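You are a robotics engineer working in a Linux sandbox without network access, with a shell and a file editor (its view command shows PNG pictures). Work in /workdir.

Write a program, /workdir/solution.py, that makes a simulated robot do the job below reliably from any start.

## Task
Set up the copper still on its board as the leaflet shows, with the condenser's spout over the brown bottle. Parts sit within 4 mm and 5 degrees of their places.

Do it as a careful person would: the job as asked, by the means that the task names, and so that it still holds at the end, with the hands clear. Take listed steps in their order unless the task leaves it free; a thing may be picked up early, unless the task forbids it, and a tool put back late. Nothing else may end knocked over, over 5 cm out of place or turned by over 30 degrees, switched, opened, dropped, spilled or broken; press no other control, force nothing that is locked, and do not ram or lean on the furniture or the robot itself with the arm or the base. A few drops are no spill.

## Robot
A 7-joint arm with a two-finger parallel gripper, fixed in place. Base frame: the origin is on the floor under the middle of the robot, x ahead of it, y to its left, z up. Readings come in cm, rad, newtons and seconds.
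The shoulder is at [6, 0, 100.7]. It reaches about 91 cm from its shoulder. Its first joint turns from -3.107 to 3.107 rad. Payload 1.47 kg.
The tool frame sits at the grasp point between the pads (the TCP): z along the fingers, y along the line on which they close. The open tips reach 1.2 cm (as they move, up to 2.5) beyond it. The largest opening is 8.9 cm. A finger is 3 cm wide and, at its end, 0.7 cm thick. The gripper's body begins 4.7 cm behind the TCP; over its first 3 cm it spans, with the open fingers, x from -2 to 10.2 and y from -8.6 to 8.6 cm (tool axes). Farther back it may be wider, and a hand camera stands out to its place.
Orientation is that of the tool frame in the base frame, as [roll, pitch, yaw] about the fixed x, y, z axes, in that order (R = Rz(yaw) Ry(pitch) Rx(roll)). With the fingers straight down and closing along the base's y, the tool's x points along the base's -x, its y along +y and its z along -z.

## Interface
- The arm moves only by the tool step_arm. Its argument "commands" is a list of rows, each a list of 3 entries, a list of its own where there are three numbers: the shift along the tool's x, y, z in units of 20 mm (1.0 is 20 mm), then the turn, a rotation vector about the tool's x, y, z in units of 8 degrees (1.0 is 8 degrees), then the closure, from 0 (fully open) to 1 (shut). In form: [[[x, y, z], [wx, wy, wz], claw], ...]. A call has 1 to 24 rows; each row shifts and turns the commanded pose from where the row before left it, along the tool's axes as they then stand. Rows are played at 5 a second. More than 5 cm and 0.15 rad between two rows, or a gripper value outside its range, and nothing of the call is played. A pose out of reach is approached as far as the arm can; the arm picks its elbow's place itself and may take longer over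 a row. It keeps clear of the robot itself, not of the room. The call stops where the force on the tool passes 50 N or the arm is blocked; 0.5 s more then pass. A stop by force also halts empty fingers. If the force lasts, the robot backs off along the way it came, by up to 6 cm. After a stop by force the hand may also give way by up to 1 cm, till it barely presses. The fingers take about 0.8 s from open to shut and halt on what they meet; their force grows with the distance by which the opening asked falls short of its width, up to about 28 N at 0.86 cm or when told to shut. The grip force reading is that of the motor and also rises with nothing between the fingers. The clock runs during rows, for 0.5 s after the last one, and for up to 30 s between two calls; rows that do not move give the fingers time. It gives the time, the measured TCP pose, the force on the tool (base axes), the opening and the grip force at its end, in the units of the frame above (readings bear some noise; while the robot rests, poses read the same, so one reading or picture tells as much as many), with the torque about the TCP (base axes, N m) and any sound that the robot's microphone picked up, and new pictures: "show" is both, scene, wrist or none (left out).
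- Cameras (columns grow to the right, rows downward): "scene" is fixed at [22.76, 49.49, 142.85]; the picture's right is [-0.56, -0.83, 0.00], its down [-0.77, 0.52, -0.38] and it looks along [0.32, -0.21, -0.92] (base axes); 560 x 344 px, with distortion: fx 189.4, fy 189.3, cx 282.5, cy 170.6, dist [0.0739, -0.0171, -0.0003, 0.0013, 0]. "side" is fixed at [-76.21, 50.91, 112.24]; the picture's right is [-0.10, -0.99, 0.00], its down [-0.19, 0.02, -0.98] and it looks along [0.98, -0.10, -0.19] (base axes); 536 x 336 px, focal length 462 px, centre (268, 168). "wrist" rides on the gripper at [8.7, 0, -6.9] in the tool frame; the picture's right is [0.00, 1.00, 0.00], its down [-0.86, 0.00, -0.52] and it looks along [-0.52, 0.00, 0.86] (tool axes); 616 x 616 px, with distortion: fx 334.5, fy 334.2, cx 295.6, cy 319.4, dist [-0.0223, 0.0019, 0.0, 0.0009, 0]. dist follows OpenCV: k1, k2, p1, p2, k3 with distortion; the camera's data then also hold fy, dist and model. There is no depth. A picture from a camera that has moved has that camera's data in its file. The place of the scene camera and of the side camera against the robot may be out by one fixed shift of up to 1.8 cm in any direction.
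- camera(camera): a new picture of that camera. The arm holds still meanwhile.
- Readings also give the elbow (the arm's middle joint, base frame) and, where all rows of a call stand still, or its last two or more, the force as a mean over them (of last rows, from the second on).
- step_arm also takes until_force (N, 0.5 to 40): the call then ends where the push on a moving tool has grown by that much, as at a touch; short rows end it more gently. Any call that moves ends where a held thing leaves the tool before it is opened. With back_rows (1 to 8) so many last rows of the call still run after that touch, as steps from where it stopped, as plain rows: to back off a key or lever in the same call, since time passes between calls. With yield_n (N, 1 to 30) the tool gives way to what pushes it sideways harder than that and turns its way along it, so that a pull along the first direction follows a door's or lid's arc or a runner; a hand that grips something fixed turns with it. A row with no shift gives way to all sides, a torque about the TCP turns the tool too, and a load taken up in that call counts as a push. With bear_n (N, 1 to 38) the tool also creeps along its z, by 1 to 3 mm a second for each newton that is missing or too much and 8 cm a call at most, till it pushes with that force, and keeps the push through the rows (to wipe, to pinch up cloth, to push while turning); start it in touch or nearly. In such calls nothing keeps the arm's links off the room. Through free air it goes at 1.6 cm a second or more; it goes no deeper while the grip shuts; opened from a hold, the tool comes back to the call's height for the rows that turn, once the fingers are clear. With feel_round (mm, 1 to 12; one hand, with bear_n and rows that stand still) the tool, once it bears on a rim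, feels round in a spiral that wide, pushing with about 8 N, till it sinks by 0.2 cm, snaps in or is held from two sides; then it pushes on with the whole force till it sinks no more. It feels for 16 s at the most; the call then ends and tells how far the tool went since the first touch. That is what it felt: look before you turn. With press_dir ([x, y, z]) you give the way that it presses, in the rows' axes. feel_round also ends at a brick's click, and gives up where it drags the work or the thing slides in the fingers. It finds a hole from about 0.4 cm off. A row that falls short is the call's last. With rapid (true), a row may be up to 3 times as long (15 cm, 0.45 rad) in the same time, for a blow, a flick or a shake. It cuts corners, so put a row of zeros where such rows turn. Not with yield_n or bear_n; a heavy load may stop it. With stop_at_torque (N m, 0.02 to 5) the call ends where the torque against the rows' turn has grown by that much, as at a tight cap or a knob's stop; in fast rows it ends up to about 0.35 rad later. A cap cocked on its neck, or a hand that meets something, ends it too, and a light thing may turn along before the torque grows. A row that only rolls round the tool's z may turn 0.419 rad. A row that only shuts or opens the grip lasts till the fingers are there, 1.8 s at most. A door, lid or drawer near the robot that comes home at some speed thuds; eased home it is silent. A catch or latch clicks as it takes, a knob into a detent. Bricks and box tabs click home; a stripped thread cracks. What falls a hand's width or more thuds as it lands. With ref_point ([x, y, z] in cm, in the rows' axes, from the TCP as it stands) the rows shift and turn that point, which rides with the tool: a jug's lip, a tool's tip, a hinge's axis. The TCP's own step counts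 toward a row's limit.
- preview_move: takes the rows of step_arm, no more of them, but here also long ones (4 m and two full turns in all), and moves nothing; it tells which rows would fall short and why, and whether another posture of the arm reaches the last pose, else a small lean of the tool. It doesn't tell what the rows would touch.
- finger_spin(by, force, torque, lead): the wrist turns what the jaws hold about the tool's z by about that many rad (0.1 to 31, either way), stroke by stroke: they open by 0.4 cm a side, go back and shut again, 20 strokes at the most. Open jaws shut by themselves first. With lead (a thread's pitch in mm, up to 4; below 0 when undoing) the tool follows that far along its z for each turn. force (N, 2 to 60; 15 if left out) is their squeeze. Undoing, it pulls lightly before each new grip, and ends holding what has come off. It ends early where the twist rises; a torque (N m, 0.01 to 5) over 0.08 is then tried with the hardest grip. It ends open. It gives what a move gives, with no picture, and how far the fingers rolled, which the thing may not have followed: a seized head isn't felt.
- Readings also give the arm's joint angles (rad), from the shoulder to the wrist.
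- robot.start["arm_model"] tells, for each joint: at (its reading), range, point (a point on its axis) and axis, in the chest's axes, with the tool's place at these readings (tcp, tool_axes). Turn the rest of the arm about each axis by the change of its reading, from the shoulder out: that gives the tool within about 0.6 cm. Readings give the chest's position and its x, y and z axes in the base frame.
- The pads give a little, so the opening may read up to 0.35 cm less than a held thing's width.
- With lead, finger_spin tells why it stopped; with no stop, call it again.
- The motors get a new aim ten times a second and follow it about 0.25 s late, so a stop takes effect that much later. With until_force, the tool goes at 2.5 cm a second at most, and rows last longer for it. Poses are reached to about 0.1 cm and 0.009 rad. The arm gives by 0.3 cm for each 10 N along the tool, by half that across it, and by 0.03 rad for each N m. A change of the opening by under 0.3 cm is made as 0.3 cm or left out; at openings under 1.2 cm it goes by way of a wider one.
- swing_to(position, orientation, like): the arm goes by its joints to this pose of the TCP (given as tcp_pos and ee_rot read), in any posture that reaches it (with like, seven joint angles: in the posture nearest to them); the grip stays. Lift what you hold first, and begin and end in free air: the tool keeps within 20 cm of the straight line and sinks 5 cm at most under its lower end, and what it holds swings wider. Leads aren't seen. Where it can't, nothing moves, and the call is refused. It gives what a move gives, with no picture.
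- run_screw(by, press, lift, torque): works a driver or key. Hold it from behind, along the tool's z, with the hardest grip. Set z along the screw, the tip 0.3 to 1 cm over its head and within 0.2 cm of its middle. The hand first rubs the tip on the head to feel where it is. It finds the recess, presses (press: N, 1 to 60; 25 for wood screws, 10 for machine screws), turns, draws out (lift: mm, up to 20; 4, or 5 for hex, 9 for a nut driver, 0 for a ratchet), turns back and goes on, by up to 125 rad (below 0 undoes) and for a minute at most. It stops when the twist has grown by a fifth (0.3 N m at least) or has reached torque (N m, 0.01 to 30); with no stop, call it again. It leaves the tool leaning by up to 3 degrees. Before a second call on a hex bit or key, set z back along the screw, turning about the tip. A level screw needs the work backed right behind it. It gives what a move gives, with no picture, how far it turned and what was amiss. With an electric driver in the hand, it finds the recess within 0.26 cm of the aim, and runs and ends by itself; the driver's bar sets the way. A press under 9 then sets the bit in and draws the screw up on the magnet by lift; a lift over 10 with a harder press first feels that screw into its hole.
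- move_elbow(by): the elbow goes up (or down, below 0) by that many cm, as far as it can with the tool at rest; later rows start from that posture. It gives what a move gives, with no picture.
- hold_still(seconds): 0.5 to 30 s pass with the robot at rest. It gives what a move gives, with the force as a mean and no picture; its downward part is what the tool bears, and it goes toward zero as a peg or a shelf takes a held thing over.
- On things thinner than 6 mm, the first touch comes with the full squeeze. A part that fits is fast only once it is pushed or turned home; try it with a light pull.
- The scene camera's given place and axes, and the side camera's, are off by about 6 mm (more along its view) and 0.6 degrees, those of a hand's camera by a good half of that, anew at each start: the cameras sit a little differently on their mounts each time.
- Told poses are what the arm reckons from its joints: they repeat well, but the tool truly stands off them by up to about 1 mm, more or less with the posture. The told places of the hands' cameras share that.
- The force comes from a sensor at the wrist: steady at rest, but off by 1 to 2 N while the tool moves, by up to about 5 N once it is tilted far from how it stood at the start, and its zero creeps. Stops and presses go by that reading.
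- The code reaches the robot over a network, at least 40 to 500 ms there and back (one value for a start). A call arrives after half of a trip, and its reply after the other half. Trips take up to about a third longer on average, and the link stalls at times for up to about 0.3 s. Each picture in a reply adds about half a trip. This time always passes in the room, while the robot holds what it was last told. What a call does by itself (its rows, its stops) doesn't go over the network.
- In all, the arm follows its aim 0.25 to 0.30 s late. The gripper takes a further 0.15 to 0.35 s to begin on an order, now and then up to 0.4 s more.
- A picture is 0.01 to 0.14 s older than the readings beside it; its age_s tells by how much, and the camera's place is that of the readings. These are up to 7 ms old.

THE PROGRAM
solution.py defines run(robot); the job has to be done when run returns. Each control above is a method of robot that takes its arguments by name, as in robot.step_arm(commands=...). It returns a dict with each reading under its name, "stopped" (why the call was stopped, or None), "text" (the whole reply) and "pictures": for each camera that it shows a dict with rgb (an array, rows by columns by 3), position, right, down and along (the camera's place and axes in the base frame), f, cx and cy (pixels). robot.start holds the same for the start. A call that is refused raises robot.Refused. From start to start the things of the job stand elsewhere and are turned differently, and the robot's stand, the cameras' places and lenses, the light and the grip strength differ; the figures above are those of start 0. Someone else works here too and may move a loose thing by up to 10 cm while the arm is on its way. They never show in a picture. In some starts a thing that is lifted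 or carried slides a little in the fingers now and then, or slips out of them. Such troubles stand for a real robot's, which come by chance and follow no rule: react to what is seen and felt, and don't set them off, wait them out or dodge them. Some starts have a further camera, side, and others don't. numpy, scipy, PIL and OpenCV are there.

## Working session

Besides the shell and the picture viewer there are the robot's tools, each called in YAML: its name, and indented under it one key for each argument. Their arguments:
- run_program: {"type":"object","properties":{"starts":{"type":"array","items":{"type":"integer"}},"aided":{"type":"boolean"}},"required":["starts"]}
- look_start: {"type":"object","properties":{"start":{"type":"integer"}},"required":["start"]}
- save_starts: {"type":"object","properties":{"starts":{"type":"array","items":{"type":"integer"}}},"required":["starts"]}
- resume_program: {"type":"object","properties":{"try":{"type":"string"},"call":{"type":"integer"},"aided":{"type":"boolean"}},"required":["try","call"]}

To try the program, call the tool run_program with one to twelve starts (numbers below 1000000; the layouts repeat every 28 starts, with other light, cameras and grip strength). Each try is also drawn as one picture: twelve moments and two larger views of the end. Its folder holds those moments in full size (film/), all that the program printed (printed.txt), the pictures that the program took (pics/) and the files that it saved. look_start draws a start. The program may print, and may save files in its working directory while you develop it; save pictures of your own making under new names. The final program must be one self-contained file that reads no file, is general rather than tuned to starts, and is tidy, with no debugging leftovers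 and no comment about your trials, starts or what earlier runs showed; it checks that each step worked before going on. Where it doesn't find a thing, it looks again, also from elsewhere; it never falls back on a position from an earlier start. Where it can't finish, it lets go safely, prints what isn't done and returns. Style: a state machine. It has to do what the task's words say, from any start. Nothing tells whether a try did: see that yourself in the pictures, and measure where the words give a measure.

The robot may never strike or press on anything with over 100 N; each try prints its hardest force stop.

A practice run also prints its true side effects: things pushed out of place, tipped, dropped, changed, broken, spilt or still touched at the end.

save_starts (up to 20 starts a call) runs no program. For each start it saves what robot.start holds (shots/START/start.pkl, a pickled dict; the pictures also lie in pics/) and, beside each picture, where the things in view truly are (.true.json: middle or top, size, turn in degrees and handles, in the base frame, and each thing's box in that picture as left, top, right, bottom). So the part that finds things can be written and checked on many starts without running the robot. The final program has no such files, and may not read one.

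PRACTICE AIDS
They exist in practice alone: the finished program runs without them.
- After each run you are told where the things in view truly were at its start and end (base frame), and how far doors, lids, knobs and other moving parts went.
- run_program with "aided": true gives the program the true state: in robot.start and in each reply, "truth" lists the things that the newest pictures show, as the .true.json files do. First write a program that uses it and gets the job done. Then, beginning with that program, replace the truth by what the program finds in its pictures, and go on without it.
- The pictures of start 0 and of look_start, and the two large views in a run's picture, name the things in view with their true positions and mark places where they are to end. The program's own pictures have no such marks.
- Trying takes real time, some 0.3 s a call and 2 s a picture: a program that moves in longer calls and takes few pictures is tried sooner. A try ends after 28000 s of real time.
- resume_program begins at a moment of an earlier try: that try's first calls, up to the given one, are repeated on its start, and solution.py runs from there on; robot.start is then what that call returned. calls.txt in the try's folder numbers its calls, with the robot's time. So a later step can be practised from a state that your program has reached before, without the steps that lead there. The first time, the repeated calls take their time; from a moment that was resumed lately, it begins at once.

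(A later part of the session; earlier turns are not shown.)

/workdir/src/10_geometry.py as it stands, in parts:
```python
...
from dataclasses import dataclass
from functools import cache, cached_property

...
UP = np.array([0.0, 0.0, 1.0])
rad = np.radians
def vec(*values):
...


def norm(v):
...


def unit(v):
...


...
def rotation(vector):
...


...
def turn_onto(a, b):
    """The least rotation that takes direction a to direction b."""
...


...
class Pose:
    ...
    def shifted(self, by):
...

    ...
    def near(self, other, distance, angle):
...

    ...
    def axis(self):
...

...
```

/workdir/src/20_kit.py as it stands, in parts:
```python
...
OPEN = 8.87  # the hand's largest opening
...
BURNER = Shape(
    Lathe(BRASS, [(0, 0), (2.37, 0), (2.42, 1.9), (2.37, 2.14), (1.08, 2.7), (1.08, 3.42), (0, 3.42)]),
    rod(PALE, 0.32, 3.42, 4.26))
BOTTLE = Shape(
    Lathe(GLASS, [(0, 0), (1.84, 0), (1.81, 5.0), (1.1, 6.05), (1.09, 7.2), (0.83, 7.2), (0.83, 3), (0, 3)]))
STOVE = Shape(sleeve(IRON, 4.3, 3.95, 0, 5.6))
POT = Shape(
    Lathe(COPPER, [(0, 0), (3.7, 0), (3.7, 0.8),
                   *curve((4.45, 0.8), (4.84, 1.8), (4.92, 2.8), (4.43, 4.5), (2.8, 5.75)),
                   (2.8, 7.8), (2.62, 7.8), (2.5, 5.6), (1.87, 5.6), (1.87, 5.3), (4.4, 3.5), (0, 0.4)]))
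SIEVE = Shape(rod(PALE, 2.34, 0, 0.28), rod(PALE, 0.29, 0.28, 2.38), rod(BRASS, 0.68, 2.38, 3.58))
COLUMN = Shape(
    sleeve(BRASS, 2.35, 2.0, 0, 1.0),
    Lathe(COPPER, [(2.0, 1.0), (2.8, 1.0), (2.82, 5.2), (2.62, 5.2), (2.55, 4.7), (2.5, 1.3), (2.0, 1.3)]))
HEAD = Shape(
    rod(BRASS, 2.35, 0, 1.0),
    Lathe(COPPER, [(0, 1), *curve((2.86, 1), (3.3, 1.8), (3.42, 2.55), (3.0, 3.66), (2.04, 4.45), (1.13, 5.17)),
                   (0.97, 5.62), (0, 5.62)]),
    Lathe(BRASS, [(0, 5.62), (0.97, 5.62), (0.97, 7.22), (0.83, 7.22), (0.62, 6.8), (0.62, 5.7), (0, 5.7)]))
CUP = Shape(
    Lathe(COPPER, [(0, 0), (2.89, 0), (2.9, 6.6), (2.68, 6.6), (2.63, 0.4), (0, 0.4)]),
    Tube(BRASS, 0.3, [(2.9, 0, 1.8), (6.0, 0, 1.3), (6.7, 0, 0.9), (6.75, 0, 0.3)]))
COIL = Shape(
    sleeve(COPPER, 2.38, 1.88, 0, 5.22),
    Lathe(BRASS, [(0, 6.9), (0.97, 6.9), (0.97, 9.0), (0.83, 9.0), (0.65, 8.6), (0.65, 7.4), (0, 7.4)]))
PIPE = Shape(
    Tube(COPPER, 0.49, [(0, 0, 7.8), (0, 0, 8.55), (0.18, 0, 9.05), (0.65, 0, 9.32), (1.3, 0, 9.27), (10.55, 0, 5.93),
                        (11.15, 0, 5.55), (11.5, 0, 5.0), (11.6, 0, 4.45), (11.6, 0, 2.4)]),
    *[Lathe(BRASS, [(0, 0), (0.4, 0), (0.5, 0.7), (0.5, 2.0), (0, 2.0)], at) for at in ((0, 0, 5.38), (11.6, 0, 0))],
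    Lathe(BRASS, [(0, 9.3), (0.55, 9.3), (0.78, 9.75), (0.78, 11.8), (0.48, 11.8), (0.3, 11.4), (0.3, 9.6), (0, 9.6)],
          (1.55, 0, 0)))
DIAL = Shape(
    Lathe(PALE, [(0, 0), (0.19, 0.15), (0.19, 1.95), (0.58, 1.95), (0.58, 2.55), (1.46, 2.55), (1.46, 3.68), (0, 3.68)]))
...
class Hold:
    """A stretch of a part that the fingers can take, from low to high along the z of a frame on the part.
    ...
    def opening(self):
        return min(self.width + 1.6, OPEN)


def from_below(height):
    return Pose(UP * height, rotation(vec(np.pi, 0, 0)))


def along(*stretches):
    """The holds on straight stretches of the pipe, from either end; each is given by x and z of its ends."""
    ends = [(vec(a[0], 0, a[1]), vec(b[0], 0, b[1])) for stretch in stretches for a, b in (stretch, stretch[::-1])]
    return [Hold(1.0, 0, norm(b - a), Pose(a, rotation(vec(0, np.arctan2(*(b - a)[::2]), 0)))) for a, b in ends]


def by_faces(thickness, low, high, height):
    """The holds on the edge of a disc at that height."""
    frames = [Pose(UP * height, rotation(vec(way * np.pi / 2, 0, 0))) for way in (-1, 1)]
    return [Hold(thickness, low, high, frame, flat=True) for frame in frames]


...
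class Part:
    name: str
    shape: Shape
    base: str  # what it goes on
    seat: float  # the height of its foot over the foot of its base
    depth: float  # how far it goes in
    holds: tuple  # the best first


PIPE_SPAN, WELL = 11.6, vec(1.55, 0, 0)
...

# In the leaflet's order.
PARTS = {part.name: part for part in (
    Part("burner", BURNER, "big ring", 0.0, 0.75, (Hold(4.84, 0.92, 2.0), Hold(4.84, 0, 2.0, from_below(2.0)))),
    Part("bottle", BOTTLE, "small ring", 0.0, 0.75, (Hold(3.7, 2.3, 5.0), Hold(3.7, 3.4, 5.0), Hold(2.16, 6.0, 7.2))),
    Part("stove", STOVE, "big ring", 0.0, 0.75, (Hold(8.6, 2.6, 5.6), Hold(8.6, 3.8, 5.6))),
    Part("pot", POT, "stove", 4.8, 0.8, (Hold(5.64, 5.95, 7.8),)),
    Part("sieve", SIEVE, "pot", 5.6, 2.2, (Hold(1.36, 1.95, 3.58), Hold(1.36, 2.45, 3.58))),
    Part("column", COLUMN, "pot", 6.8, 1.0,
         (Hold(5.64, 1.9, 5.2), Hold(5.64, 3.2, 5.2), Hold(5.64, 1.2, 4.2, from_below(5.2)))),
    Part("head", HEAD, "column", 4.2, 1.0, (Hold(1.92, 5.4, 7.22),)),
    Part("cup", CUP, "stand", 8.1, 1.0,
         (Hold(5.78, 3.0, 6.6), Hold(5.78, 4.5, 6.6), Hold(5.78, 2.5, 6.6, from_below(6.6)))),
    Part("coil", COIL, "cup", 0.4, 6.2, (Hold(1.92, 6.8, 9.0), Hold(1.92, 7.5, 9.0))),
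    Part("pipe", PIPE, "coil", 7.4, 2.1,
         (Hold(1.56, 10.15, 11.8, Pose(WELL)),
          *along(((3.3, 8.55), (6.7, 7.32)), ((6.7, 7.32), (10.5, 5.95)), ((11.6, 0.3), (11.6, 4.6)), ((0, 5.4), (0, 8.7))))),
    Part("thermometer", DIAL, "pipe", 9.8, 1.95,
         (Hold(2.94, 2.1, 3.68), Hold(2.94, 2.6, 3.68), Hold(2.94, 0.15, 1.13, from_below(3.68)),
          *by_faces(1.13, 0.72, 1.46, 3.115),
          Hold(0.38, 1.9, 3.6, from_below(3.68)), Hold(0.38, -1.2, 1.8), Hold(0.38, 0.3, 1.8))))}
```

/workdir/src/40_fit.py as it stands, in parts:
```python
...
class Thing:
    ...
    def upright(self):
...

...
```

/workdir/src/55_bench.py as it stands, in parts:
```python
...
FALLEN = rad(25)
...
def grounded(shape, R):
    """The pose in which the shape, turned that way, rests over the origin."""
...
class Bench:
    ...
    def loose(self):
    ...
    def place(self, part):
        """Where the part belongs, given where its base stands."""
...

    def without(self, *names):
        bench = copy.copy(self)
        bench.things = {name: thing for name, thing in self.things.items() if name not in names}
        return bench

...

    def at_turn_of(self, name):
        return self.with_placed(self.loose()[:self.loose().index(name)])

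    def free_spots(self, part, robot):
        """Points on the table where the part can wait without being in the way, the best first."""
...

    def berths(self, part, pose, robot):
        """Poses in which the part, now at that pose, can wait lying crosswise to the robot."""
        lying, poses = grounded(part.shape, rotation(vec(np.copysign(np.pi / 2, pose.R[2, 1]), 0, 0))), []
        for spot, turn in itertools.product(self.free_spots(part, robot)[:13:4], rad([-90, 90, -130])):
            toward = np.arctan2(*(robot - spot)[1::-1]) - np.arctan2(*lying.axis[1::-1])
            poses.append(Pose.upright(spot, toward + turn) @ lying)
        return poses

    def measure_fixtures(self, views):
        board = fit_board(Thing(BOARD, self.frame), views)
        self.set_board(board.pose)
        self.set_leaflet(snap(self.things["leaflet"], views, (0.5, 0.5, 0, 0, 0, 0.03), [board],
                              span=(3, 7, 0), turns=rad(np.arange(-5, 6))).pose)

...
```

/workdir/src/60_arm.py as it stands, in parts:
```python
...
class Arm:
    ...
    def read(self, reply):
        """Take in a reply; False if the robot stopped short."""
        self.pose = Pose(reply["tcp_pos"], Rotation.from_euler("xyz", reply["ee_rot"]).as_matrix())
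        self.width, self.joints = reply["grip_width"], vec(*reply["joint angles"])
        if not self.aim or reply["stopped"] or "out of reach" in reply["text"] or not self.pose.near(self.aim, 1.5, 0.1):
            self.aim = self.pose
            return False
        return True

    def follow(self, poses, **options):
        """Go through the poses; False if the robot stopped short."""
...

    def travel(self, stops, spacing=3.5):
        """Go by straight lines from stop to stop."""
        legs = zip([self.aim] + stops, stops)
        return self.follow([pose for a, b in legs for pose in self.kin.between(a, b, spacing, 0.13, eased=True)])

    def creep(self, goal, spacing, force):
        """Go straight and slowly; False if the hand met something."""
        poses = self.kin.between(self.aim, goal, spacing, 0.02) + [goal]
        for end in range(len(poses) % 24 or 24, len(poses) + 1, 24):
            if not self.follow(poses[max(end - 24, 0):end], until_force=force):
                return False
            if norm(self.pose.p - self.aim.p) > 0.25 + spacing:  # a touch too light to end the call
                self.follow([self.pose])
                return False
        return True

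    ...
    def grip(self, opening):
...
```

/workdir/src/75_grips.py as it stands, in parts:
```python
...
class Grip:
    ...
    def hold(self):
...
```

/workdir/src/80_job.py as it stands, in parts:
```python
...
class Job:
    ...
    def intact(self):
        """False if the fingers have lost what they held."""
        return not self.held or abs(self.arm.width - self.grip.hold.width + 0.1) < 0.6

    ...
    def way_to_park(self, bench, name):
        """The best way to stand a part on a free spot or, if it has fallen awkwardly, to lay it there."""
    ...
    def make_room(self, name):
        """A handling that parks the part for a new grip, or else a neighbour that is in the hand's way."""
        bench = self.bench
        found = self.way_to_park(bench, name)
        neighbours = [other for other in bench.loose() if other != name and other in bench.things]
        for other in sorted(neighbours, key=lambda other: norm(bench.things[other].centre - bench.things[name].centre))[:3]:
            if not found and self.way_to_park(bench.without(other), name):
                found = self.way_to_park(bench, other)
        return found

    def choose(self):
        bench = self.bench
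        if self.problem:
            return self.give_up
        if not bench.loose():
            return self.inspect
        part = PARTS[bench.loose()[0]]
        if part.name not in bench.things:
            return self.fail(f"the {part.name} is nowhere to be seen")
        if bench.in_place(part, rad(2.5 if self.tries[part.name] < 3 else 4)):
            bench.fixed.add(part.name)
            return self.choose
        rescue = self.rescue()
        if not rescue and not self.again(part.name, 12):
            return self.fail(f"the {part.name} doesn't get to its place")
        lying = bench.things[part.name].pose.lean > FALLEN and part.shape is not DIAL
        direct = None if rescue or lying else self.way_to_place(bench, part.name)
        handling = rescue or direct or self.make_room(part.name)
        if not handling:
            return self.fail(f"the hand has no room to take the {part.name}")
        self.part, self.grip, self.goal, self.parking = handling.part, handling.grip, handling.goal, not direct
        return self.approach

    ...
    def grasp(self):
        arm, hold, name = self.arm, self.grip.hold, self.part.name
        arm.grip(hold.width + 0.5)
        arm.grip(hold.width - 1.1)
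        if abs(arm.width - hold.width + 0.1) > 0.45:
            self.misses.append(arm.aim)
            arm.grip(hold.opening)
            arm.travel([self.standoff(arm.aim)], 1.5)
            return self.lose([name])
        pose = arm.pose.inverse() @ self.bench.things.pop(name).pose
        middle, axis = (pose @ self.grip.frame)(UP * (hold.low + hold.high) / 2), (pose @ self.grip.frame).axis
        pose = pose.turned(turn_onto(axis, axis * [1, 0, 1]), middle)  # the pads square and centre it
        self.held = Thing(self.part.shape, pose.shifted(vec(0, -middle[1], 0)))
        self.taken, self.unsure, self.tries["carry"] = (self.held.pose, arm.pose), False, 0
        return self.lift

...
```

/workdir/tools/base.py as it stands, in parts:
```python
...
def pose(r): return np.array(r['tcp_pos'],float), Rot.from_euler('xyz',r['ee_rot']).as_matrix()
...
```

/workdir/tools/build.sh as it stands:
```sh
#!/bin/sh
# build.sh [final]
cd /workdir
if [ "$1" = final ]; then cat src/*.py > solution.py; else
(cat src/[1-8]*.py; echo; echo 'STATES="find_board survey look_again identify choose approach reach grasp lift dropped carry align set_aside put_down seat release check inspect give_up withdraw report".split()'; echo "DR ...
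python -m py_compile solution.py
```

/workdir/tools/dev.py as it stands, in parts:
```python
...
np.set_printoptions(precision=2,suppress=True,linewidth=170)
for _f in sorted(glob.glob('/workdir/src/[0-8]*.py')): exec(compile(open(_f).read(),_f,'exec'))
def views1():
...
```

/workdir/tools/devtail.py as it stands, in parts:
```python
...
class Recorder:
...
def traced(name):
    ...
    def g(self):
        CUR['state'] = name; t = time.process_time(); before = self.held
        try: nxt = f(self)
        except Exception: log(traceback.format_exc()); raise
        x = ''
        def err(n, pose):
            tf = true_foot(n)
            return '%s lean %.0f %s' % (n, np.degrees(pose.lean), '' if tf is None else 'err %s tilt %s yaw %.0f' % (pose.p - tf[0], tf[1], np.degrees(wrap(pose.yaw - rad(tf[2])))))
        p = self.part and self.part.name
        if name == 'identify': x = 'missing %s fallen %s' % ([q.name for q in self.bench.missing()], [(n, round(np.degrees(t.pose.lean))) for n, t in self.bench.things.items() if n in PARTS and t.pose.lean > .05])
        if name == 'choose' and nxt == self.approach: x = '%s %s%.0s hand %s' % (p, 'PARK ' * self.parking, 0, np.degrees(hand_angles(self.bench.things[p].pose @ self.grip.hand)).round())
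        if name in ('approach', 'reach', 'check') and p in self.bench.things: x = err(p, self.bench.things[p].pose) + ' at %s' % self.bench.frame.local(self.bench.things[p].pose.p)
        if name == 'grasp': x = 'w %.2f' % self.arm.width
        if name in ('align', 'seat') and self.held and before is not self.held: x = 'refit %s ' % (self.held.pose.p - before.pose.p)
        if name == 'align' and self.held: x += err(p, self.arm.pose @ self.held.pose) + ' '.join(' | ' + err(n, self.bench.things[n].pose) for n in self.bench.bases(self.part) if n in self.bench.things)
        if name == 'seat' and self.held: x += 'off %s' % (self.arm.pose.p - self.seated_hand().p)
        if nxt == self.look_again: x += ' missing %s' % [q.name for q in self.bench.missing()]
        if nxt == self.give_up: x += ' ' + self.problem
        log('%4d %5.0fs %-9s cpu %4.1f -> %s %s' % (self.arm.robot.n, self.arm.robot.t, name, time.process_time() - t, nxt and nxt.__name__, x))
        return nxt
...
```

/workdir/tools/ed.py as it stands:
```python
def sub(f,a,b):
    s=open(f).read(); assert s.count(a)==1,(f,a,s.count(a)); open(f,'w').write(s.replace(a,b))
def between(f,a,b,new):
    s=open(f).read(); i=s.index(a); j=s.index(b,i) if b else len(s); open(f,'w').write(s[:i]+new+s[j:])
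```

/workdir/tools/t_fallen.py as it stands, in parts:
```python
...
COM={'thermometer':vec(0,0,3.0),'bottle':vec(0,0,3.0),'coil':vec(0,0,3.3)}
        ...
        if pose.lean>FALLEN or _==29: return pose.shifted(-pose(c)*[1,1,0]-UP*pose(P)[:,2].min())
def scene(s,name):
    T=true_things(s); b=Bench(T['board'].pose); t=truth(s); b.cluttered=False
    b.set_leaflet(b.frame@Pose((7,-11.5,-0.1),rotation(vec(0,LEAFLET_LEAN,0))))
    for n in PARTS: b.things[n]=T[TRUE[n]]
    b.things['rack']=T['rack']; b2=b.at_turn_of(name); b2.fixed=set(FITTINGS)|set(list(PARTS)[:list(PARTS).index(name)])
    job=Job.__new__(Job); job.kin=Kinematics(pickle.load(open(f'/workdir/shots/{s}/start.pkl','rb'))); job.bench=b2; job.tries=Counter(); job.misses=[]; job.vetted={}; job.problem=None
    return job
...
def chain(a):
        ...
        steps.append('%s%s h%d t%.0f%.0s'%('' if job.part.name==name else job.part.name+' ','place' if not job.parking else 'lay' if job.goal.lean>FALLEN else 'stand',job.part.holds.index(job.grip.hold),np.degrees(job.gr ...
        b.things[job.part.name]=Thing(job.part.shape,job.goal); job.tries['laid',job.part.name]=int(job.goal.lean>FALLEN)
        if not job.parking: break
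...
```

View /workdir/view/a.jpg

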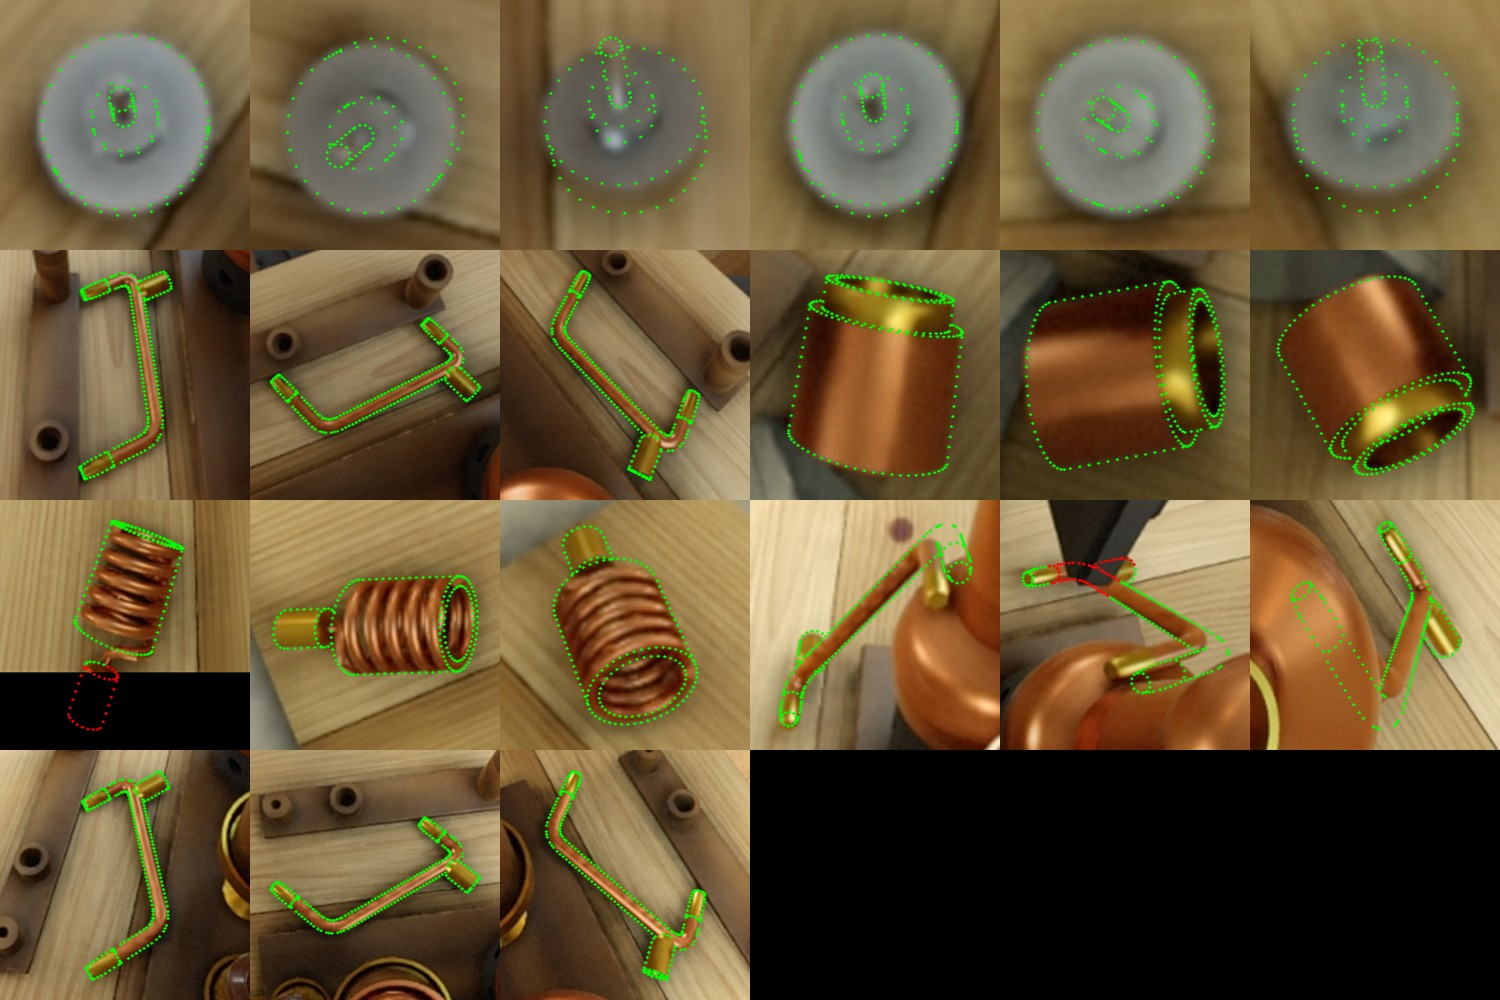

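```bash
cd /workdir; pkill -f t_fallen; cat > /tmp/e5.py <<'E'
exec(open('/workdir/tools/ed.py').read())
S='/workdir/src/'
between(S+'20_kit.py','# In the leaflet\'s order.',None,'''# In the leaflet's order.
PARTS = {part.name: part for part in (
    Part("burner", BURNER, "big ring", 0.0, 0.75,
         (Hold(4.84, 0.92, 2.0), Hold(4.84, 0, 2.0, from_below(2.0)))),
    Part("bottle", BOTTLE, "small ring", 0.0, 0.75,
         (Hold(3.7, 2.3, 5.0), Hold(3.7, 3.4, 5.0), Hold(2.16, 6.0, 7.2), Hold(3.7, 2.0, 5.0, from_below(5.0)))),
    Part("stove", STOVE, "big ring", 0.0, 0.75,
         (Hold(8.6, 2.6, 5.6), Hold(8.6, 3.8, 5.6), *by_faces(5.6, 2.6, 4.3, 2.8))),
    Part("pot", POT, "stove", 4.8, 0.8,
         (Hold(5.64, 5.95, 7.8),)),
    Part("sieve", SIEVE, "pot", 5.6, 2.2,
         (Hold(1.36, 1.95, 3.58), Hold(1.36, 2.45, 3.58), Hold(4.68, -0.8, 0.28, from_below(0.28)))),
    Part("column", COLUMN, "pot", 6.8, 1.0,
         (Hold(5.64, 1.9, 5.2), Hold(5.64, 3.2, 5.2), Hold(5.64, 1.2, 4.2, from_below(5.2)),
          *by_faces(5.2, 1.0, 2.8, 2.6))),
    Part("head", HEAD, "column", 4.2, 1.0,
         (Hold(1.92, 5.4, 7.22), Hold(6.84, 1.6, 3.1), Hold(6.84, 3.7, 5.2, from_below(7.22)))),
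    Part("cup", CUP, "stand", 8.1, 1.0,
         (Hold(5.78, 3.0, 6.6), Hold(5.78, 4.5, 6.6), Hold(5.78, 2.5, 6.6, from_below(6.6)))),
    Part("coil", COIL, "cup", 0.4, 6.2,
         (Hold(1.92, 6.8, 9.0), Hold(1.92, 7.5, 9.0), Hold(4.76, 2.2, 5.2), Hold(4.76, 2.2, 5.2, from_below(5.2)))),
    Part("pipe", PIPE, "coil", 7.4, 2.1,
         (Hold(1.56, 10.15, 11.8, Pose(WELL)), *along((3.3, 8.55), (6.7, 7.32)), *along((6.7, 7.32), (10.5, 5.95)),
          *along((11.6, 0.3), (11.6, 4.6)), *along((0, 5.4), (0, 8.7)))),
    Part("thermometer", DIAL, "pipe", 9.8, 1.95,
         (Hold(2.94, 2.1, 3.68), Hold(2.94, 2.6, 3.68), Hold(2.94, 0.15, 1.13, from_below(3.68)),
          *by_faces(1.13, 0.72, 1.46, 3.115),
          Hold(0.38, 1.9, 3.6, from_below(3.68)), Hold(0.38, -1.2, 1.8), Hold(0.38, 0.3, 1.8))))}
''')
between(S+'20_kit.py','def along(','def by_faces(','''def along(*ends):
    """The holds on a straight stretch of the pipe, from either end; x and z of the ends are given."""
    ends = [vec(x, 0, z) for x, z in ends]
    return [Hold(1.0, 0, norm(b - a), Pose(a, rotation(vec(0, np.arctan2(*(b - a)[::2]), 0))))
            for a, b in (ends, ends[::-1])]


''')
sub(S+'20_kit.py','"""The holds on the edge of a disc at that height."""','"""The holds on the two ends of a disc or drum whose middle is at that height."""')
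between(S+'80_job.py','        found = self.way_to_park(bench, name)\n','    def choose(','''        found, centre = self.way_to_park(bench, name), bench.things[name].centre
        neighbours = [other for other in bench.loose() if other != name and other in bench.things]
        for other in sorted(neighbours, key=lambda other: norm(bench.things[other].centre - centre))[:3]:
            aside = not found and self.way_to_park(bench, other)
            if aside and self.way_to_park(bench.with_part(other, aside.goal), name):
                return aside
        return found

''')
between(S+'55_bench.py','    def without(self, *names):','    def at_turn_of(','''    def with_part(self, name, pose):
        bench = copy.copy(self)
        bench.things = {**self.things, name: Thing(PARTS[name].shape, pose)}
        return bench

    def with_placed(self, names):
        """The bench as it will be with these parts in their places."""
        return reduce(lambda bench, name: bench.with_part(name, bench.place(PARTS[name])), names, self)

''')
sub(S+'10_geometry.py','import cache, cached_property','import cache, cached_property, reduce')
E
python /tmp/e5.py; grep -n "\.without(" src/*.py; (OMP_NUM_THREADS=1 timeout 2500 python tools/t_fallen.py head,sieve,cup,burner,pot,stove,column,coil 10 v > /tmp/fallen.txt 2>&1 &) ; sleep 540; cat /tmp/fallen.txt
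```

```text
src/55_bench.py:254:        views = [view.without(*self.others("plank", "big ring", "small ring")) for view in views]
src/80_job.py:374:        views = [view.without(self.held_thing(view.tool)) for view in self.views]
src/80_job.py:435:                rack = bench.refitted("rack", [view.without(self.held_thing(view.tool))]) or bench.things["rack"]
head 0 ok  at [ 6. 24.] lean 120 way -155 ['lay h2 t80', 'stand h0 t-38', 'place h0 t10'] 10s
head 1 ok  at [12. 27.] lean 120 way 5 ['lay h2 t-52', 'stand h0 t-70', 'place h0 t10'] 10s
head 2 ok  at [ 3. 18.] lean 120 way 10 ['lay h2 t-80', 'stand h0 t60', 'place h0 t10'] 10s
head 3 ok  at [ 9. 17.] lean 120 way -123 ['lay h2 t70', 'stand h0 t20', 'place h0 t10'] 15s
head 4 ok  at [-0. 22.] lean 120 way -76 ['lay h2 t70', 'stand h0 t-60', 'place h0 t10'] 13s
head 5 ok  at [ 5. 25.] lean 120 way 97 ['lay h2 t-80', 'stand h0 t60', 'place h0 t10'] 15s
head 6 ok  at [ 9. 17.] lean 120 way 179 ['lay h2 t90', 'stand h0 t-30', 'place h0 t10'] 14s
head 7 ok  at [ 4. 24.] lean 120 way 39 ['lay h2 t-80', 'stand h0 t60', 'place h0 t10'] 20s
head 8 ok  at [ 8. 25.] lean 120 way 165 ['lay h2 t70', 'stand h0 t20', 'place h0 t10'] 24s
head 9 ok  at [ 7. 23.] lean 120 way -162 ['lay h2 t80', 'stand h0 t20', 'place h0 t10'] 24s
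sieve 0 ok  at [-10.  12.] lean 117 way 114 ['stand h1 t-52', 'place h0 t10'] 21s
sieve 1 ok  at [-8. -7.] lean 117 way 0 ['lay h2 t60', 'stand h0 t-70', 'place h0 t10'] 31s
sieve 2 BAD at [-11.   4.] lean 117 way 118 [] 54s
sieve 3 ok  at [-8. 15.] lean 117 way 85 ['lay h2 t-90', 'stand h0 t60', 'place h0 t10'] 24s
sieve 4 ok  at [-15.  18.] lean 117 way 64 ['lay h2 t-90', 'stand h0 t60', 'place h0 t10'] 28s
sieve 5 ok  at [-11.  13.] lean 117 way -24 ['lay h2 t-52', 'stand h0 t-60', 'place h0 t10'] 29s
sieve 6 ok  at [ 4. 16.] lean 117 way -148 ['lay h2 t70', 'stand h0 t-60', 'place h0 t20'] 22s
sieve 7 BAD at [12. 13.] lean 117 way -148 [] 71s
sieve 8 ok  at [-8. 21.] lean 117 way -20 ['lay h2 t-90', 'stand h0 t40', 'place h0 t10'] 42s
sieve 9 ok  at [ 0. 16.] lean 117 way -132 ['lay h2 t70', 'stand h0 t-70', 'place h0 t10'] 33s
cup 0 BAD at [ -8. -20.] lean 180 way 72 ['lay h2 t-23', 'lay h2 t-23', 'lay h2 t-23', 'lay h2 t-23', 'lay h2 t-23'] 41s
cup 1 ok  at [ -9. -15.] lean 90 way -56 ['stand h0 t70', 'place h0 t10'] 2s
cup 2 ok  at [ -3. -19.] lean 90 way 98 ['lay h0 t-90', 'stand h0 t-45', 'place h0 t10'] 12s
cup 3 ok  at [-13. -17.] lean 180 way -2 ['lay h2 t-23', 'stand h0 t-60', 'place h0 t0'] 12s
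cup 4 ok  at [-15. -21.] lean 90 way -11 ['lay h0 t90', 'stand h0 t50', 'place h0 t0'] 13s
cup 5 ok  at [-13. -17.] lean 90 way -83 ['stand h0 t60', 'place h0 t10'] 2s
cup 6 ok  at [ -5. -27.] lean 90 way 45 ['stand h0 t70', 'place h0 t0'] 2s
cup 7 ok  at [-12. -29.] lean 90 way 147 ['stand h0 t-70', 'place h0 t10'] 1s
cup 8 ok  at [ -4. -19.] lean 90 way 81 ['stand h0 t-70', 'place h0 t0'] 1s
cup 9 ok  at [-15. -20.] lean 90 way -10 ['stand h0 t70', 'place h0 t0'] 1s
burner 0 ok  at [-16.  12.] lean 134 way -165 ['lay h1 t30', 'lay h1 t-80', 'stand h0 t50', 'place h0 t0'] 10s
burner 1 BAD at [-13.  15.] lean 134 way 48 ['lay h1 t-70', 'lay h0 t90', 'lay h0 t90', 'lay h0 t90', 'lay h0 t90'] 14s
burner 2 BAD at [-11.   7.] lean 134 way 125 [] 15s
burner 3 BAD at [-13.  11.] lean 134 way -2 [] 13s
burner 4 BAD at [-9.  6.] lean 134 way -77 ['lay h1 t20', 'lay h1 t40', 'lay h1 t40', 'lay h1 t40', 'lay h1 t40'] 13s
burner 5 ok  at [16. 17.] lean 134 way -153 ['lay h1 t-80', 'stand h0 t70', 'place h0 t0'] 3s
burner 6 ok  at [-14.  16.] lean 134 way -51 ['lay h1 t-70', 'stand h0 t-60', 'place h0 t0'] 2s
burner 7 ok  at [-10.  10.] lean 134 way -111 ['lay h1 t-52', 'stand h0 t60', 'place h0 t0'] 4s
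burner 8 BAD at [-12.  10.] lean 134 way -160 ['lay h1 t55', 'lay h0 t90', 'lay h0 t90', 'lay h0 t90', 'lay h0 t90'] 16s
burner 9 ok  at [-10.  13.] lean 134 way 144 ['lay h1 t80', 'stand h0 t-70', 'place h0 t0'] 2s
pot 0 BAD at [-14.  21.] lean 180 way -171 [] 17s
pot 1 ok  at [-12.  25.] lean 116 way -51 ['lay h0 t-90', 'stand h0 t-60', 'place h0 t10'] 8s
pot 2 ok  at [-11.  32.] lean 116 way -170 ['lay h0 t-90', 'stand h0 t40', 'place h0 t10'] 7s
pot 3 ok  at [-15.  26.] lean 116 way -116 ['lay h0 t-90', 'stand h0 t-60', 'place h0 t10'] 8s
pot 4 ok  at [-11.  28.] lean 116 way -163 ['lay h0 t-90', 'stand h0 t20', 'place h0 t10'] 9s
pot 5 ok  at [-16.  31.] lean 116 way -97 ['lay h0 t90', 'stand h0 t-60', 'place h0 t10'] 8s
pot 6 ok  at [-18.  28.] lean 116 way 93 ['lay h0 t90', 'stand h0 t20', 'place h0 t10'] 7s
pot 7 ok  at [-7. 20.] lean 116 way -8 ['lay h0 t90', 'stand h0 t20', 'place h0 t10'] 8s
pot 8 BAD at [-5. 28.] lean 180 way 110 [] 22s
pot 9 ok  at [-17.  18.] lean 116 way -21 ['lay h0 t90', 'stand h0 t50', 'place h0 t10'] 8s
stove 0 ok  at [14. 16.] lean 90 way 53 ['lay h2 t0', 'stand h0 t60', 'place h0 t0'] 4s
stove 1 ok  at [-3. 26.] lean 90 way -4 ['lay h0 t90', 'stand h0 t-60', 'place h0 t0'] 8s
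stove 2 ok  at [-2. 20.] lean 90 way 130 ['stand h0 t-45', 'place h0 t0'] 1s
stove 3 ok  at [-2. 23.] lean 90 way 9 ['lay h0 t90', 'stand h0 t55', 'place h0 t0'] 5s
stove 4 ok  at [ 0. 19.] lean 90 way 33 ['lay h0 t90', 'stand h0 t55', 'place h0 t10'] 4s
stove 5 BAD at [ 2. 23.] lean 180 way -93 [] 16s
stove 6 ok  at [ 1. 20.] lean 90 way -149 ['lay h0 t-90', 'stand h0 t55', 'place h0 t10'] 4s
stove 7 ok  at [ 5. 27.] lean 90 way -147 ['stand h1 t-70', 'place h0 t0'] 1s
stove 8 ok  at [ 2. 29.] lean 90 way -20 ['stand h0 t70', 'place h0 t0'] 1s
stove 9 BAD at [-4. 31.] lean 180 way -145 [] 24s
column 0 ok  at [13. 25.] lean 89 way -29 ['lay h3 t0', 'stand h0 t-60', 'place h0 t10'] 10s
column 1 ok  at [13. 13.] lean 89 way 28 ['lay h3 t0', 'stand h0 t-70', 'place h0 t0'] 12s
column 2 BAD at [14. 15.] lean 89 way -160 [] 28s
column 3 ok  at [12. 15.] lean 89 way 160 ['stand h0 t-70', 'place h0 t10'] 1s
column 4 ok  at [10. 18.] lean 180 way 19 ['lay h2 t-38', 'stand h0 t-70', 'place h0 t10'] 14s
column 5 ok  at [14. 16.] lean 89 way -96 ['lay h0 t-90', 'stand h0 t-60', 'place h0 t10'] 12s
column 6 ok  at [-6. 17.] lean 180 way 72 ['lay h2 t50', 'stand h0 t70', 'place h0 t10'] 9s
column 7 ok  at [11. 19.] lean 89 way -173 ['stand h0 t-70', 'place h0 t10'] 2s
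column 8 ok  at [10. 16.] lean 89 way -70 ['lay h2 t70', 'stand h0 t-70', 'place h0 t0'] 13s
column 9 ok  at [ 9. 14.] lean 180 way -5 ['lay h2 t40', 'stand h0 t-70', 'place h0 t10'] 12s
coil 0 ok  at [ -9. -16.] lean 90 way -70 ['stand h0 t70', 'place h0 t10'] 3s
coil 1 ok  at [ -2. -21.] lean 90 way -13 ['lay h2 t90', 'stand h0 t20', 'place h0 t10'] 47s
coil 2 ok  at [ -2. -18.] lean 90 way 126 ['lay h2 t-90', 'stand h0 t-52', 'place h0 t10'] 43s
coil 3 ok  at [ -2. -23.] lean 90 way 147 ['stand h0 t-70', 'place h0 t10'] 2s
```

```bash
cd /workdir; pkill -f t_fallen; python - <<'E'
exec(open('/workdir/tools/ed.py').read())
f='/workdir/tools/t_fallen.py'
sub(f,"def scene(","""def resettle(name,pose):
    sh=PARTS[name].shape; P=np.vstack([sh.skin]+[s.rim[0]+s.at for s in sh.solids if isinstance(s,Lathe)]); c=COM.get(name,sh.skin.mean(0)); Q=P-c; u=u0=-pose.R[2]
    for k in range(600):
        h=Q@u; w=np.exp((h-h.max())/0.02); g=w@Q/w.sum(); g-=u*(g@u); u=unit(u-g*0.006)
    R=pose.R@turn_onto(u,u0); return grounded(sh,R).shifted(pose(sh.centre)*[1,1,0]+UP*pose(P)[:,2].min())
def scene(""")
sub(f,"b.things[job.part.name]=Thing(job.part.shape,job.goal);","b.things[job.part.name]=Thing(job.part.shape,resettle(job.part.name,job.goal) if job.goal.lean>FALLEN else job.goal); steps[-1]+=' >%.0f'%np.degrees(b.things[job.part.name].pose.lean);")
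E
OMP_NUM_THREADS=1 timeout 560 python tools/t_fallen.py head,sieve 8 v
```

```text
head 0 ok  at [ 6. 24.] lean 120 way -155 ['lay h2 t80 >120', 'stand h1 t-52 >0', 'place h0 t10 >0'] 12s
head 1 BAD at [12. 27.] lean 120 way 5 ['lay h2 t-52 >120', 'lay h1 t90 >120', 'lay h1 t90 >120', 'lay h1 t90 >120', 'lay h1 t90 >120'] 71s
head 2 ok  at [ 3. 18.] lean 120 way 10 ['lay h2 t-80 >120', 'lay h1 t90 >120', 'stand h1 t-52 >0', 'place h0 t10 >0'] 25s
head 3 ok  at [ 9. 17.] lean 120 way -123 ['lay h2 t70 >120', 'stand h1 t-52 >0', 'place h0 t10 >0'] 16s
head 4 BAD at [-0. 22.] lean 120 way -76 ['lay h2 t70 >120', 'lay h1 t90 >120', 'lay h1 t90 >120', 'lay h1 t90 >120', 'lay h1 t90 >120'] 65s
head 5 ok  at [ 5. 25.] lean 120 way 97 ['lay h2 t-80 >120', 'stand h1 t70 >0', 'place h0 t10 >0'] 14s
head 6 ok  at [ 9. 17.] lean 120 way 179 ['lay h2 t90 >120', 'stand h1 t-52 >0', 'place h0 t10 >0'] 8s
head 7 ok  at [ 4. 24.] lean 120 way 39 ['lay h2 t-80 >120', 'stand h1 t70 >0', 'place h0 t10 >0'] 12s
sieve 0 ok  at [-10.  12.] lean 117 way 114 ['stand h1 t-52 >0', 'place h0 t10 >0'] 14s
sieve 1 BAD at [-8. -7.] lean 117 way 0 ['lay h2 t60 >117', 'lay h2 t-90 >117', 'lay h2 t-90 >117', 'lay h2 t-90 >117', 'lay h2 t-90 >117'] 118s
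sieve 2 BAD at [-11.   4.] lean 117 way 118 [] 58s
sieve 3 BAD at [-8. 15.] lean 117 way 85 ['lay h2 t-90 >117', 'lay h2 t-90 >117', 'lay h2 t-90 >117', 'lay h2 t-90 >117', 'lay h2 t-90 >117'] 125s
sieve 4 BAD at [-15.  18.] lean 117 way 64 ['lay h2 t-90 >117', 'lay h2 t-90 >117', 'lay h2 t-90 >117', 'lay h2 t-90 >117', 'lay h2 t-90 >117'] 137s
sieve 5 BAD at [-11.  13.] lean 117 way -24 ['lay h2 t-52 >117', 'lay h2 t-90 >117', 'lay h2 t-90 >117', 'lay h2 t-90 >117', 'lay h2 t-90 >117'] 117s
sieve 6 BAD at [ 4. 16.] lean 117 way -148 ['lay h2 t70 >117', 'lay h2 t-80 >117', 'lay h2 t-90 >117', 'lay h2 t-90 >117', 'lay h2 t-90 >117'] 70s
sieve 7 BAD at [12. 13.] lean 117 way -148 [] 65s
{'head': 6, 'sieve': 1} of 8
```

```bash
cd /workdir; cat > /tmp/e6.py <<'E'
exec(open('/workdir/tools/ed.py').read())
S='/workdir/src/'
sub(S+'20_kit.py','''    holds: tuple  # the best first
''','''    holds: tuple  # the best first
    lies: float = rad(90)  # how far it leans when it rests on its side
''')
sub(S+'20_kit.py','(Hold(5.64, 5.95, 7.8),)),','(Hold(5.64, 5.95, 7.8),), rad(116)),')
sub(S+'20_kit.py','from_below(0.28)))),','from_below(0.28))), rad(117)),')
sub(S+'20_kit.py','from_below(7.22)))),','from_below(7.22))), rad(120)),')
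between(S+'55_bench.py','    def berths(','    def measure_fixtures(','''    def berths(self, part, pose, robot):
        """Poses in which the part, now at that pose, can wait on its side; first those crosswise to the robot."""
        lying = grounded(part.shape, rotation(vec(np.copysign(part.lies, pose.R[2, 1]), 0, 0)))
        spots = self.free_spots(part, robot)[:13:4]
        return [Pose.upright(spot, np.arctan2(*(robot - spot)[1::-1]) - np.arctan2(*lying.axis[1::-1]) + turn) @ lying
                for turns in rad([[-90, 90, -130], [-45, 45, 0]]) for spot in spots for turn in turns]

''')
E
python /tmp/e6.py; OMP_NUM_THREADS=1 timeout 570 python tools/t_fallen.py head,sieve,pot 8 v
```

```text
head 0 ok  at [ 6. 24.] lean 120 way -155 ['lay h2 t80 >120', 'stand h1 t-70 >0', 'place h0 t10 >0'] 3s
head 1 ok  at [12. 27.] lean 120 way 5 ['lay h2 t-52 >120', 'stand h1 t70 >0', 'place h0 t10 >0'] 4s
head 2 ok  at [ 3. 18.] lean 120 way 10 ['lay h2 t-70 >120', 'stand h1 t-52 >0', 'place h0 t10 >0'] 5s
head 3 ok  at [ 9. 17.] lean 120 way -123 ['lay h2 t70 >120', 'stand h1 t-52 >0', 'place h0 t10 >0'] 4s
head 4 ok  at [-0. 22.] lean 120 way -76 ['lay h2 t55 >120', 'stand h1 t-52 >0', 'place h0 t10 >0'] 4s
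head 5 ok  at [ 5. 25.] lean 120 way 97 ['lay h2 t-60 >120', 'stand h1 t-52 >0', 'place h0 t10 >0'] 4s
head 6 ok  at [ 9. 17.] lean 120 way 179 ['lay h2 t90 >120', 'stand h1 t70 >0', 'place h0 t10 >0'] 5s
head 7 ok  at [ 4. 24.] lean 120 way 39 ['lay h2 t-60 >120', 'stand h1 t70 >0', 'place h0 t10 >0'] 5s
sieve 0 ok  at [-10.  12.] lean 117 way 114 ['stand h1 t-52 >0', 'place h0 t10 >0'] 5s
sieve 1 BAD at [-8. -7.] lean 117 way 0 ['lay h2 t-52 >117', 'lay h2 t-60 >117', 'lay h2 t-60 >117', 'lay h2 t-60 >117', 'lay h2 t-60 >117'] 18s
sieve 2 BAD at [-11.   4.] lean 117 way 118 [] 20s
sieve 3 ok  at [-8. 15.] lean 117 way 85 ['lay h2 t-90 >117', 'stand h0 t-45 >0', 'place h0 t10 >0'] 7s
sieve 4 ok  at [-15.  18.] lean 117 way 64 ['lay h2 t-60 >117', 'lay h2 t60 >117', 'stand h0 t-45 >0', 'place h0 t10 >0'] 11s
sieve 5 ok  at [-11.  13.] lean 117 way -24 ['lay h2 t-52 >117', 'stand h0 t-45 >0', 'place h0 t10 >0'] 7s
sieve 6 ok  at [ 4. 16.] lean 117 way -148 ['lay h2 t70 >117', 'stand h0 t50 >0', 'place h0 t20 >0'] 7s
sieve 7 BAD at [12. 13.] lean 117 way -148 [] 26s
pot 0 BAD at [-14.  21.] lean 180 way -171 [] 8s
pot 1 ok  at [-12.  25.] lean 116 way -51 ['lay h0 t-90 >116', 'stand h0 t-70 >0', 'place h0 t10 >0'] 3s
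pot 2 ok  at [-11.  32.] lean 116 way -170 ['lay h0 t90 >116', 'lay h0 t90 >116', 'stand h0 t-52 >0', 'place h0 t10 >0'] 5s
pot 3 ok  at [-15.  26.] lean 116 way -116 ['lay h0 t90 >116', 'lay h0 t90 >116', 'stand h0 t-52 >0', 'place h0 t10 >0'] 5s
pot 4 ok  at [-11.  28.] lean 116 way -163 ['lay h0 t90 >116', 'stand h0 t70 >0', 'place h0 t10 >0'] 3s
pot 5 ok  at [-16.  31.] lean 116 way -97 ['lay h0 t90 >116', 'lay h0 t90 >116', 'stand h0 t50 >0', 'place h0 t10 >0'] 6s
pot 6 ok  at [-18.  28.] lean 116 way 93 ['lay h0 t90 >116', 'stand h0 t-60 >0', 'place h0 t10 >0'] 4s
pot 7 ok  at [-7. 20.] lean 116 way -8 ['lay h0 t90 >116', 'lay h0 t90 >116', 'stand h0 t-45 >0', 'place h0 t10 >0'] 6s
{'head': 8, 'sieve': 5, 'pot': 7} of 8
```

```bash
cd /workdir; cat > /tmp/e7.py <<'E'
exec(open('/workdir/tools/ed.py').read())
S='/workdir/src/'
sub(S+'20_kit.py','''        return min(self.width + 1.6, OPEN)
''','''        return min(self.width + 1.6, OPEN)

    def fills(self, gap, leeway):
        """Whether shut fingers that stand so far apart are on it."""
        return abs(gap - self.width + 0.1) < min(leeway, 0.6 * self.width)
''')
sub(S+'80_job.py','abs(self.arm.width - self.grip.hold.width + 0.1) < 0.6','self.grip.hold.fills(self.arm.width, 0.6)')
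sub(S+'80_job.py','if abs(arm.width - hold.width + 0.1) > 0.45:','if not hold.fills(arm.width, 0.45):')
sub(S+'60_arm.py','''        self.width, self.joints = reply["grip_width"], vec(*reply["joint angles"])
''','''        self.width, self.joints = reply["grip_width"], vec(*reply["joint angles"])
        self.force = norm(vec(*reply["wrist_force"]))
''')
between(S+'60_arm.py','    def travel(','    def creep(','''    def travel(self, goal, spacing=3.5):
        """Go straight to a pose in free air; False if the hand stopped short or met something."""
        poses = [self.aim] + self.kin.between(self.aim, goal, spacing, 0.13, eased=True)
        if not self.follow(poses[1:]):
            return False
        if self.force > 8:
            self.follow(poses[-2:-7:-1])
            return False
        if not self.pose.near(goal, 0.7, 0.05):  # the robot counts from another pose than was thought
            self.aim = self.pose
            return self.follow(self.kin.between(self.aim, goal, 0.4, 0.02))
        return True

''')
import re
s=open(S+'80_job.py').read(); print(re.findall(r'travel\(.*',s))
s=re.sub(r'travel\(\[(.*?)\](, 1\.\d)?\)',r'travel(\1\2)',s); print(re.findall(r'travel\(.*',s)); open(S+'80_job.py','w').write(s)
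E
python /tmp/e7.py; grep -n "grip.cost" src/*.py tools/devtail.py; grep -n "PARK" tools/devtail.py; python - <<'E'
exec(open('/workdir/tools/ed.py').read())
sub('/workdir/tools/devtail.py',"'%s %s%.0s hand %s' % (p, 'PARK ' * self.parking, 0,","'%s %sh%d t%.0f hand %s' % (p, 'PARK>%.0f ' % np.degrees(self.goal.lean) * self.parking, self.part.holds.index(self.grip.hold), np.degrees(self.grip.pinch.tilt),")
E
tools/build.sh "thermometer pipe head bottle" 1
```

```text
['travel([stop]):', 'travel([arm.aim.shifted(UP * max(high - arm.aim.p[2], 0))])', 'travel([outside]) and (arm.creep(hand, 0.4, TOUCH) or arm.pose.near(hand, 0.4, 0.05)):', 'travel([outside], 1.5)', 'travel([self.standoff(arm.aim)], 1.5)', 'travel([aim.shifted(UP * (depth + (0.5 if count else 1.2)))], 1.2) and self.intact():', 'travel([self.seated_hand().shifted(UP * (depth + 2))], 1.2)', 'travel([self.seated_hand().shifted(UP * 1.5)], 1.2):', 'travel([self.standoff(arm.aim)], 1.5)']
['travel(stop):', 'travel(arm.aim.shifted(UP * max(high - arm.aim.p[2], 0)))', 'travel(outside) and (arm.creep(hand, 0.4, TOUCH) or arm.pose.near(hand, 0.4, 0.05)):', 'travel(outside, 1.5)', 'travel(self.standoff(arm.aim), 1.5)', 'travel(aim.shifted(UP * (depth + (0.5 if count else 1.2))), 1.2) and self.intact():', 'travel(self.seated_hand().shifted(UP * (depth + 2)), 1.2)', 'travel(self.seated_hand().shifted(UP * 1.5), 1.2):', 'travel(self.standoff(arm.aim), 1.5)']
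62:        if name == 'choose' and nxt == self.approach: x = '%s %s%.0s hand %s' % (p, 'PARK ' * self.parking, 0, np.degrees(hand_angles(self.bench.things[p].pose @ self.grip.hand)).round())
```

run_program:
  starts: [14]
  aided: true

```text
start 14: the program ran to its end; ended at 1920 s after 931 calls; force stops 0; side effects: none; picture: runs/022_start14/film.png
truly, at the start (base frame, cm): spirit burner middle [20.2, 63.8, 75.1], turned -138.0 degrees; stove ring middle [10.8, 68.5, 75.8], turned 28.0 degrees; copper pot middle [3.1, 55.9, 76.9], turned 61.0 degrees; herb sieve middle [14.3, 48.7, 74.8], turned -137.0 degrees; herb column middle [30.4, 68.1, 75.6], turned -133.0 degrees; onion head middle [21.0, 74.4, 76.6], turned -46.0 degrees; receiver bottle middle [36.3, 26.9, 76.6], turned -57.0 degrees; condenser cup middle [43.9, 17.6, 76.3], turned -5.0 degrees; cooling coil middle [49.9, 31.6, 77.5], turned -96.0 degrees; swan neck pipe middle [23.2, 37.3, 79.7], turned -45.0 degrees; dial thermometer middle [29.5, 41.5, 74.8], turned -126.0 degrees
truly, at the end (base frame, cm): spirit burner middle [29.3, 53.3, 76.7], turned -138.0 degrees; stove ring middle [29.3, 53.3, 77.4], turned 28.0 degrees; copper pot middle [29.2, 53.3, 83.3], turned 61.0 degrees; herb sieve middle [29.3, 53.2, 86.8], turned -107.0 degrees; herb column middle [29.1, 53.2, 88.8], turned -83.0 degrees; onion head middle [29.1, 53.3, 94.0], turned 163.0 degrees; receiver bottle middle [42.2, 40.4, 78.2], turned 3.0 degrees; condenser cup middle [38.9, 43.8, 86.0], turned -44.0 degrees; cooling coil middle [37.4, 45.3, 87.6], turned -96.0 degrees; swan neck pipe middle [33.3, 49.3, 96.4], turned -44.0 degrees; dial thermometer middle [7.2, 54.9, 74.5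], turned -90.0 degrees
truly, parts that move: kettle lid turns from 0 (shut) to 82 (open) degrees: -0 at the start, -0 to -0 on the way, -0 at the end; kettle switch turns from 0 (shut) to 14 (open) degrees: 0 at the start, 0 to 0 on the way, 0 at the end
Not in place: thermometer. Reason: the thermometer doesn't get to its place.
```

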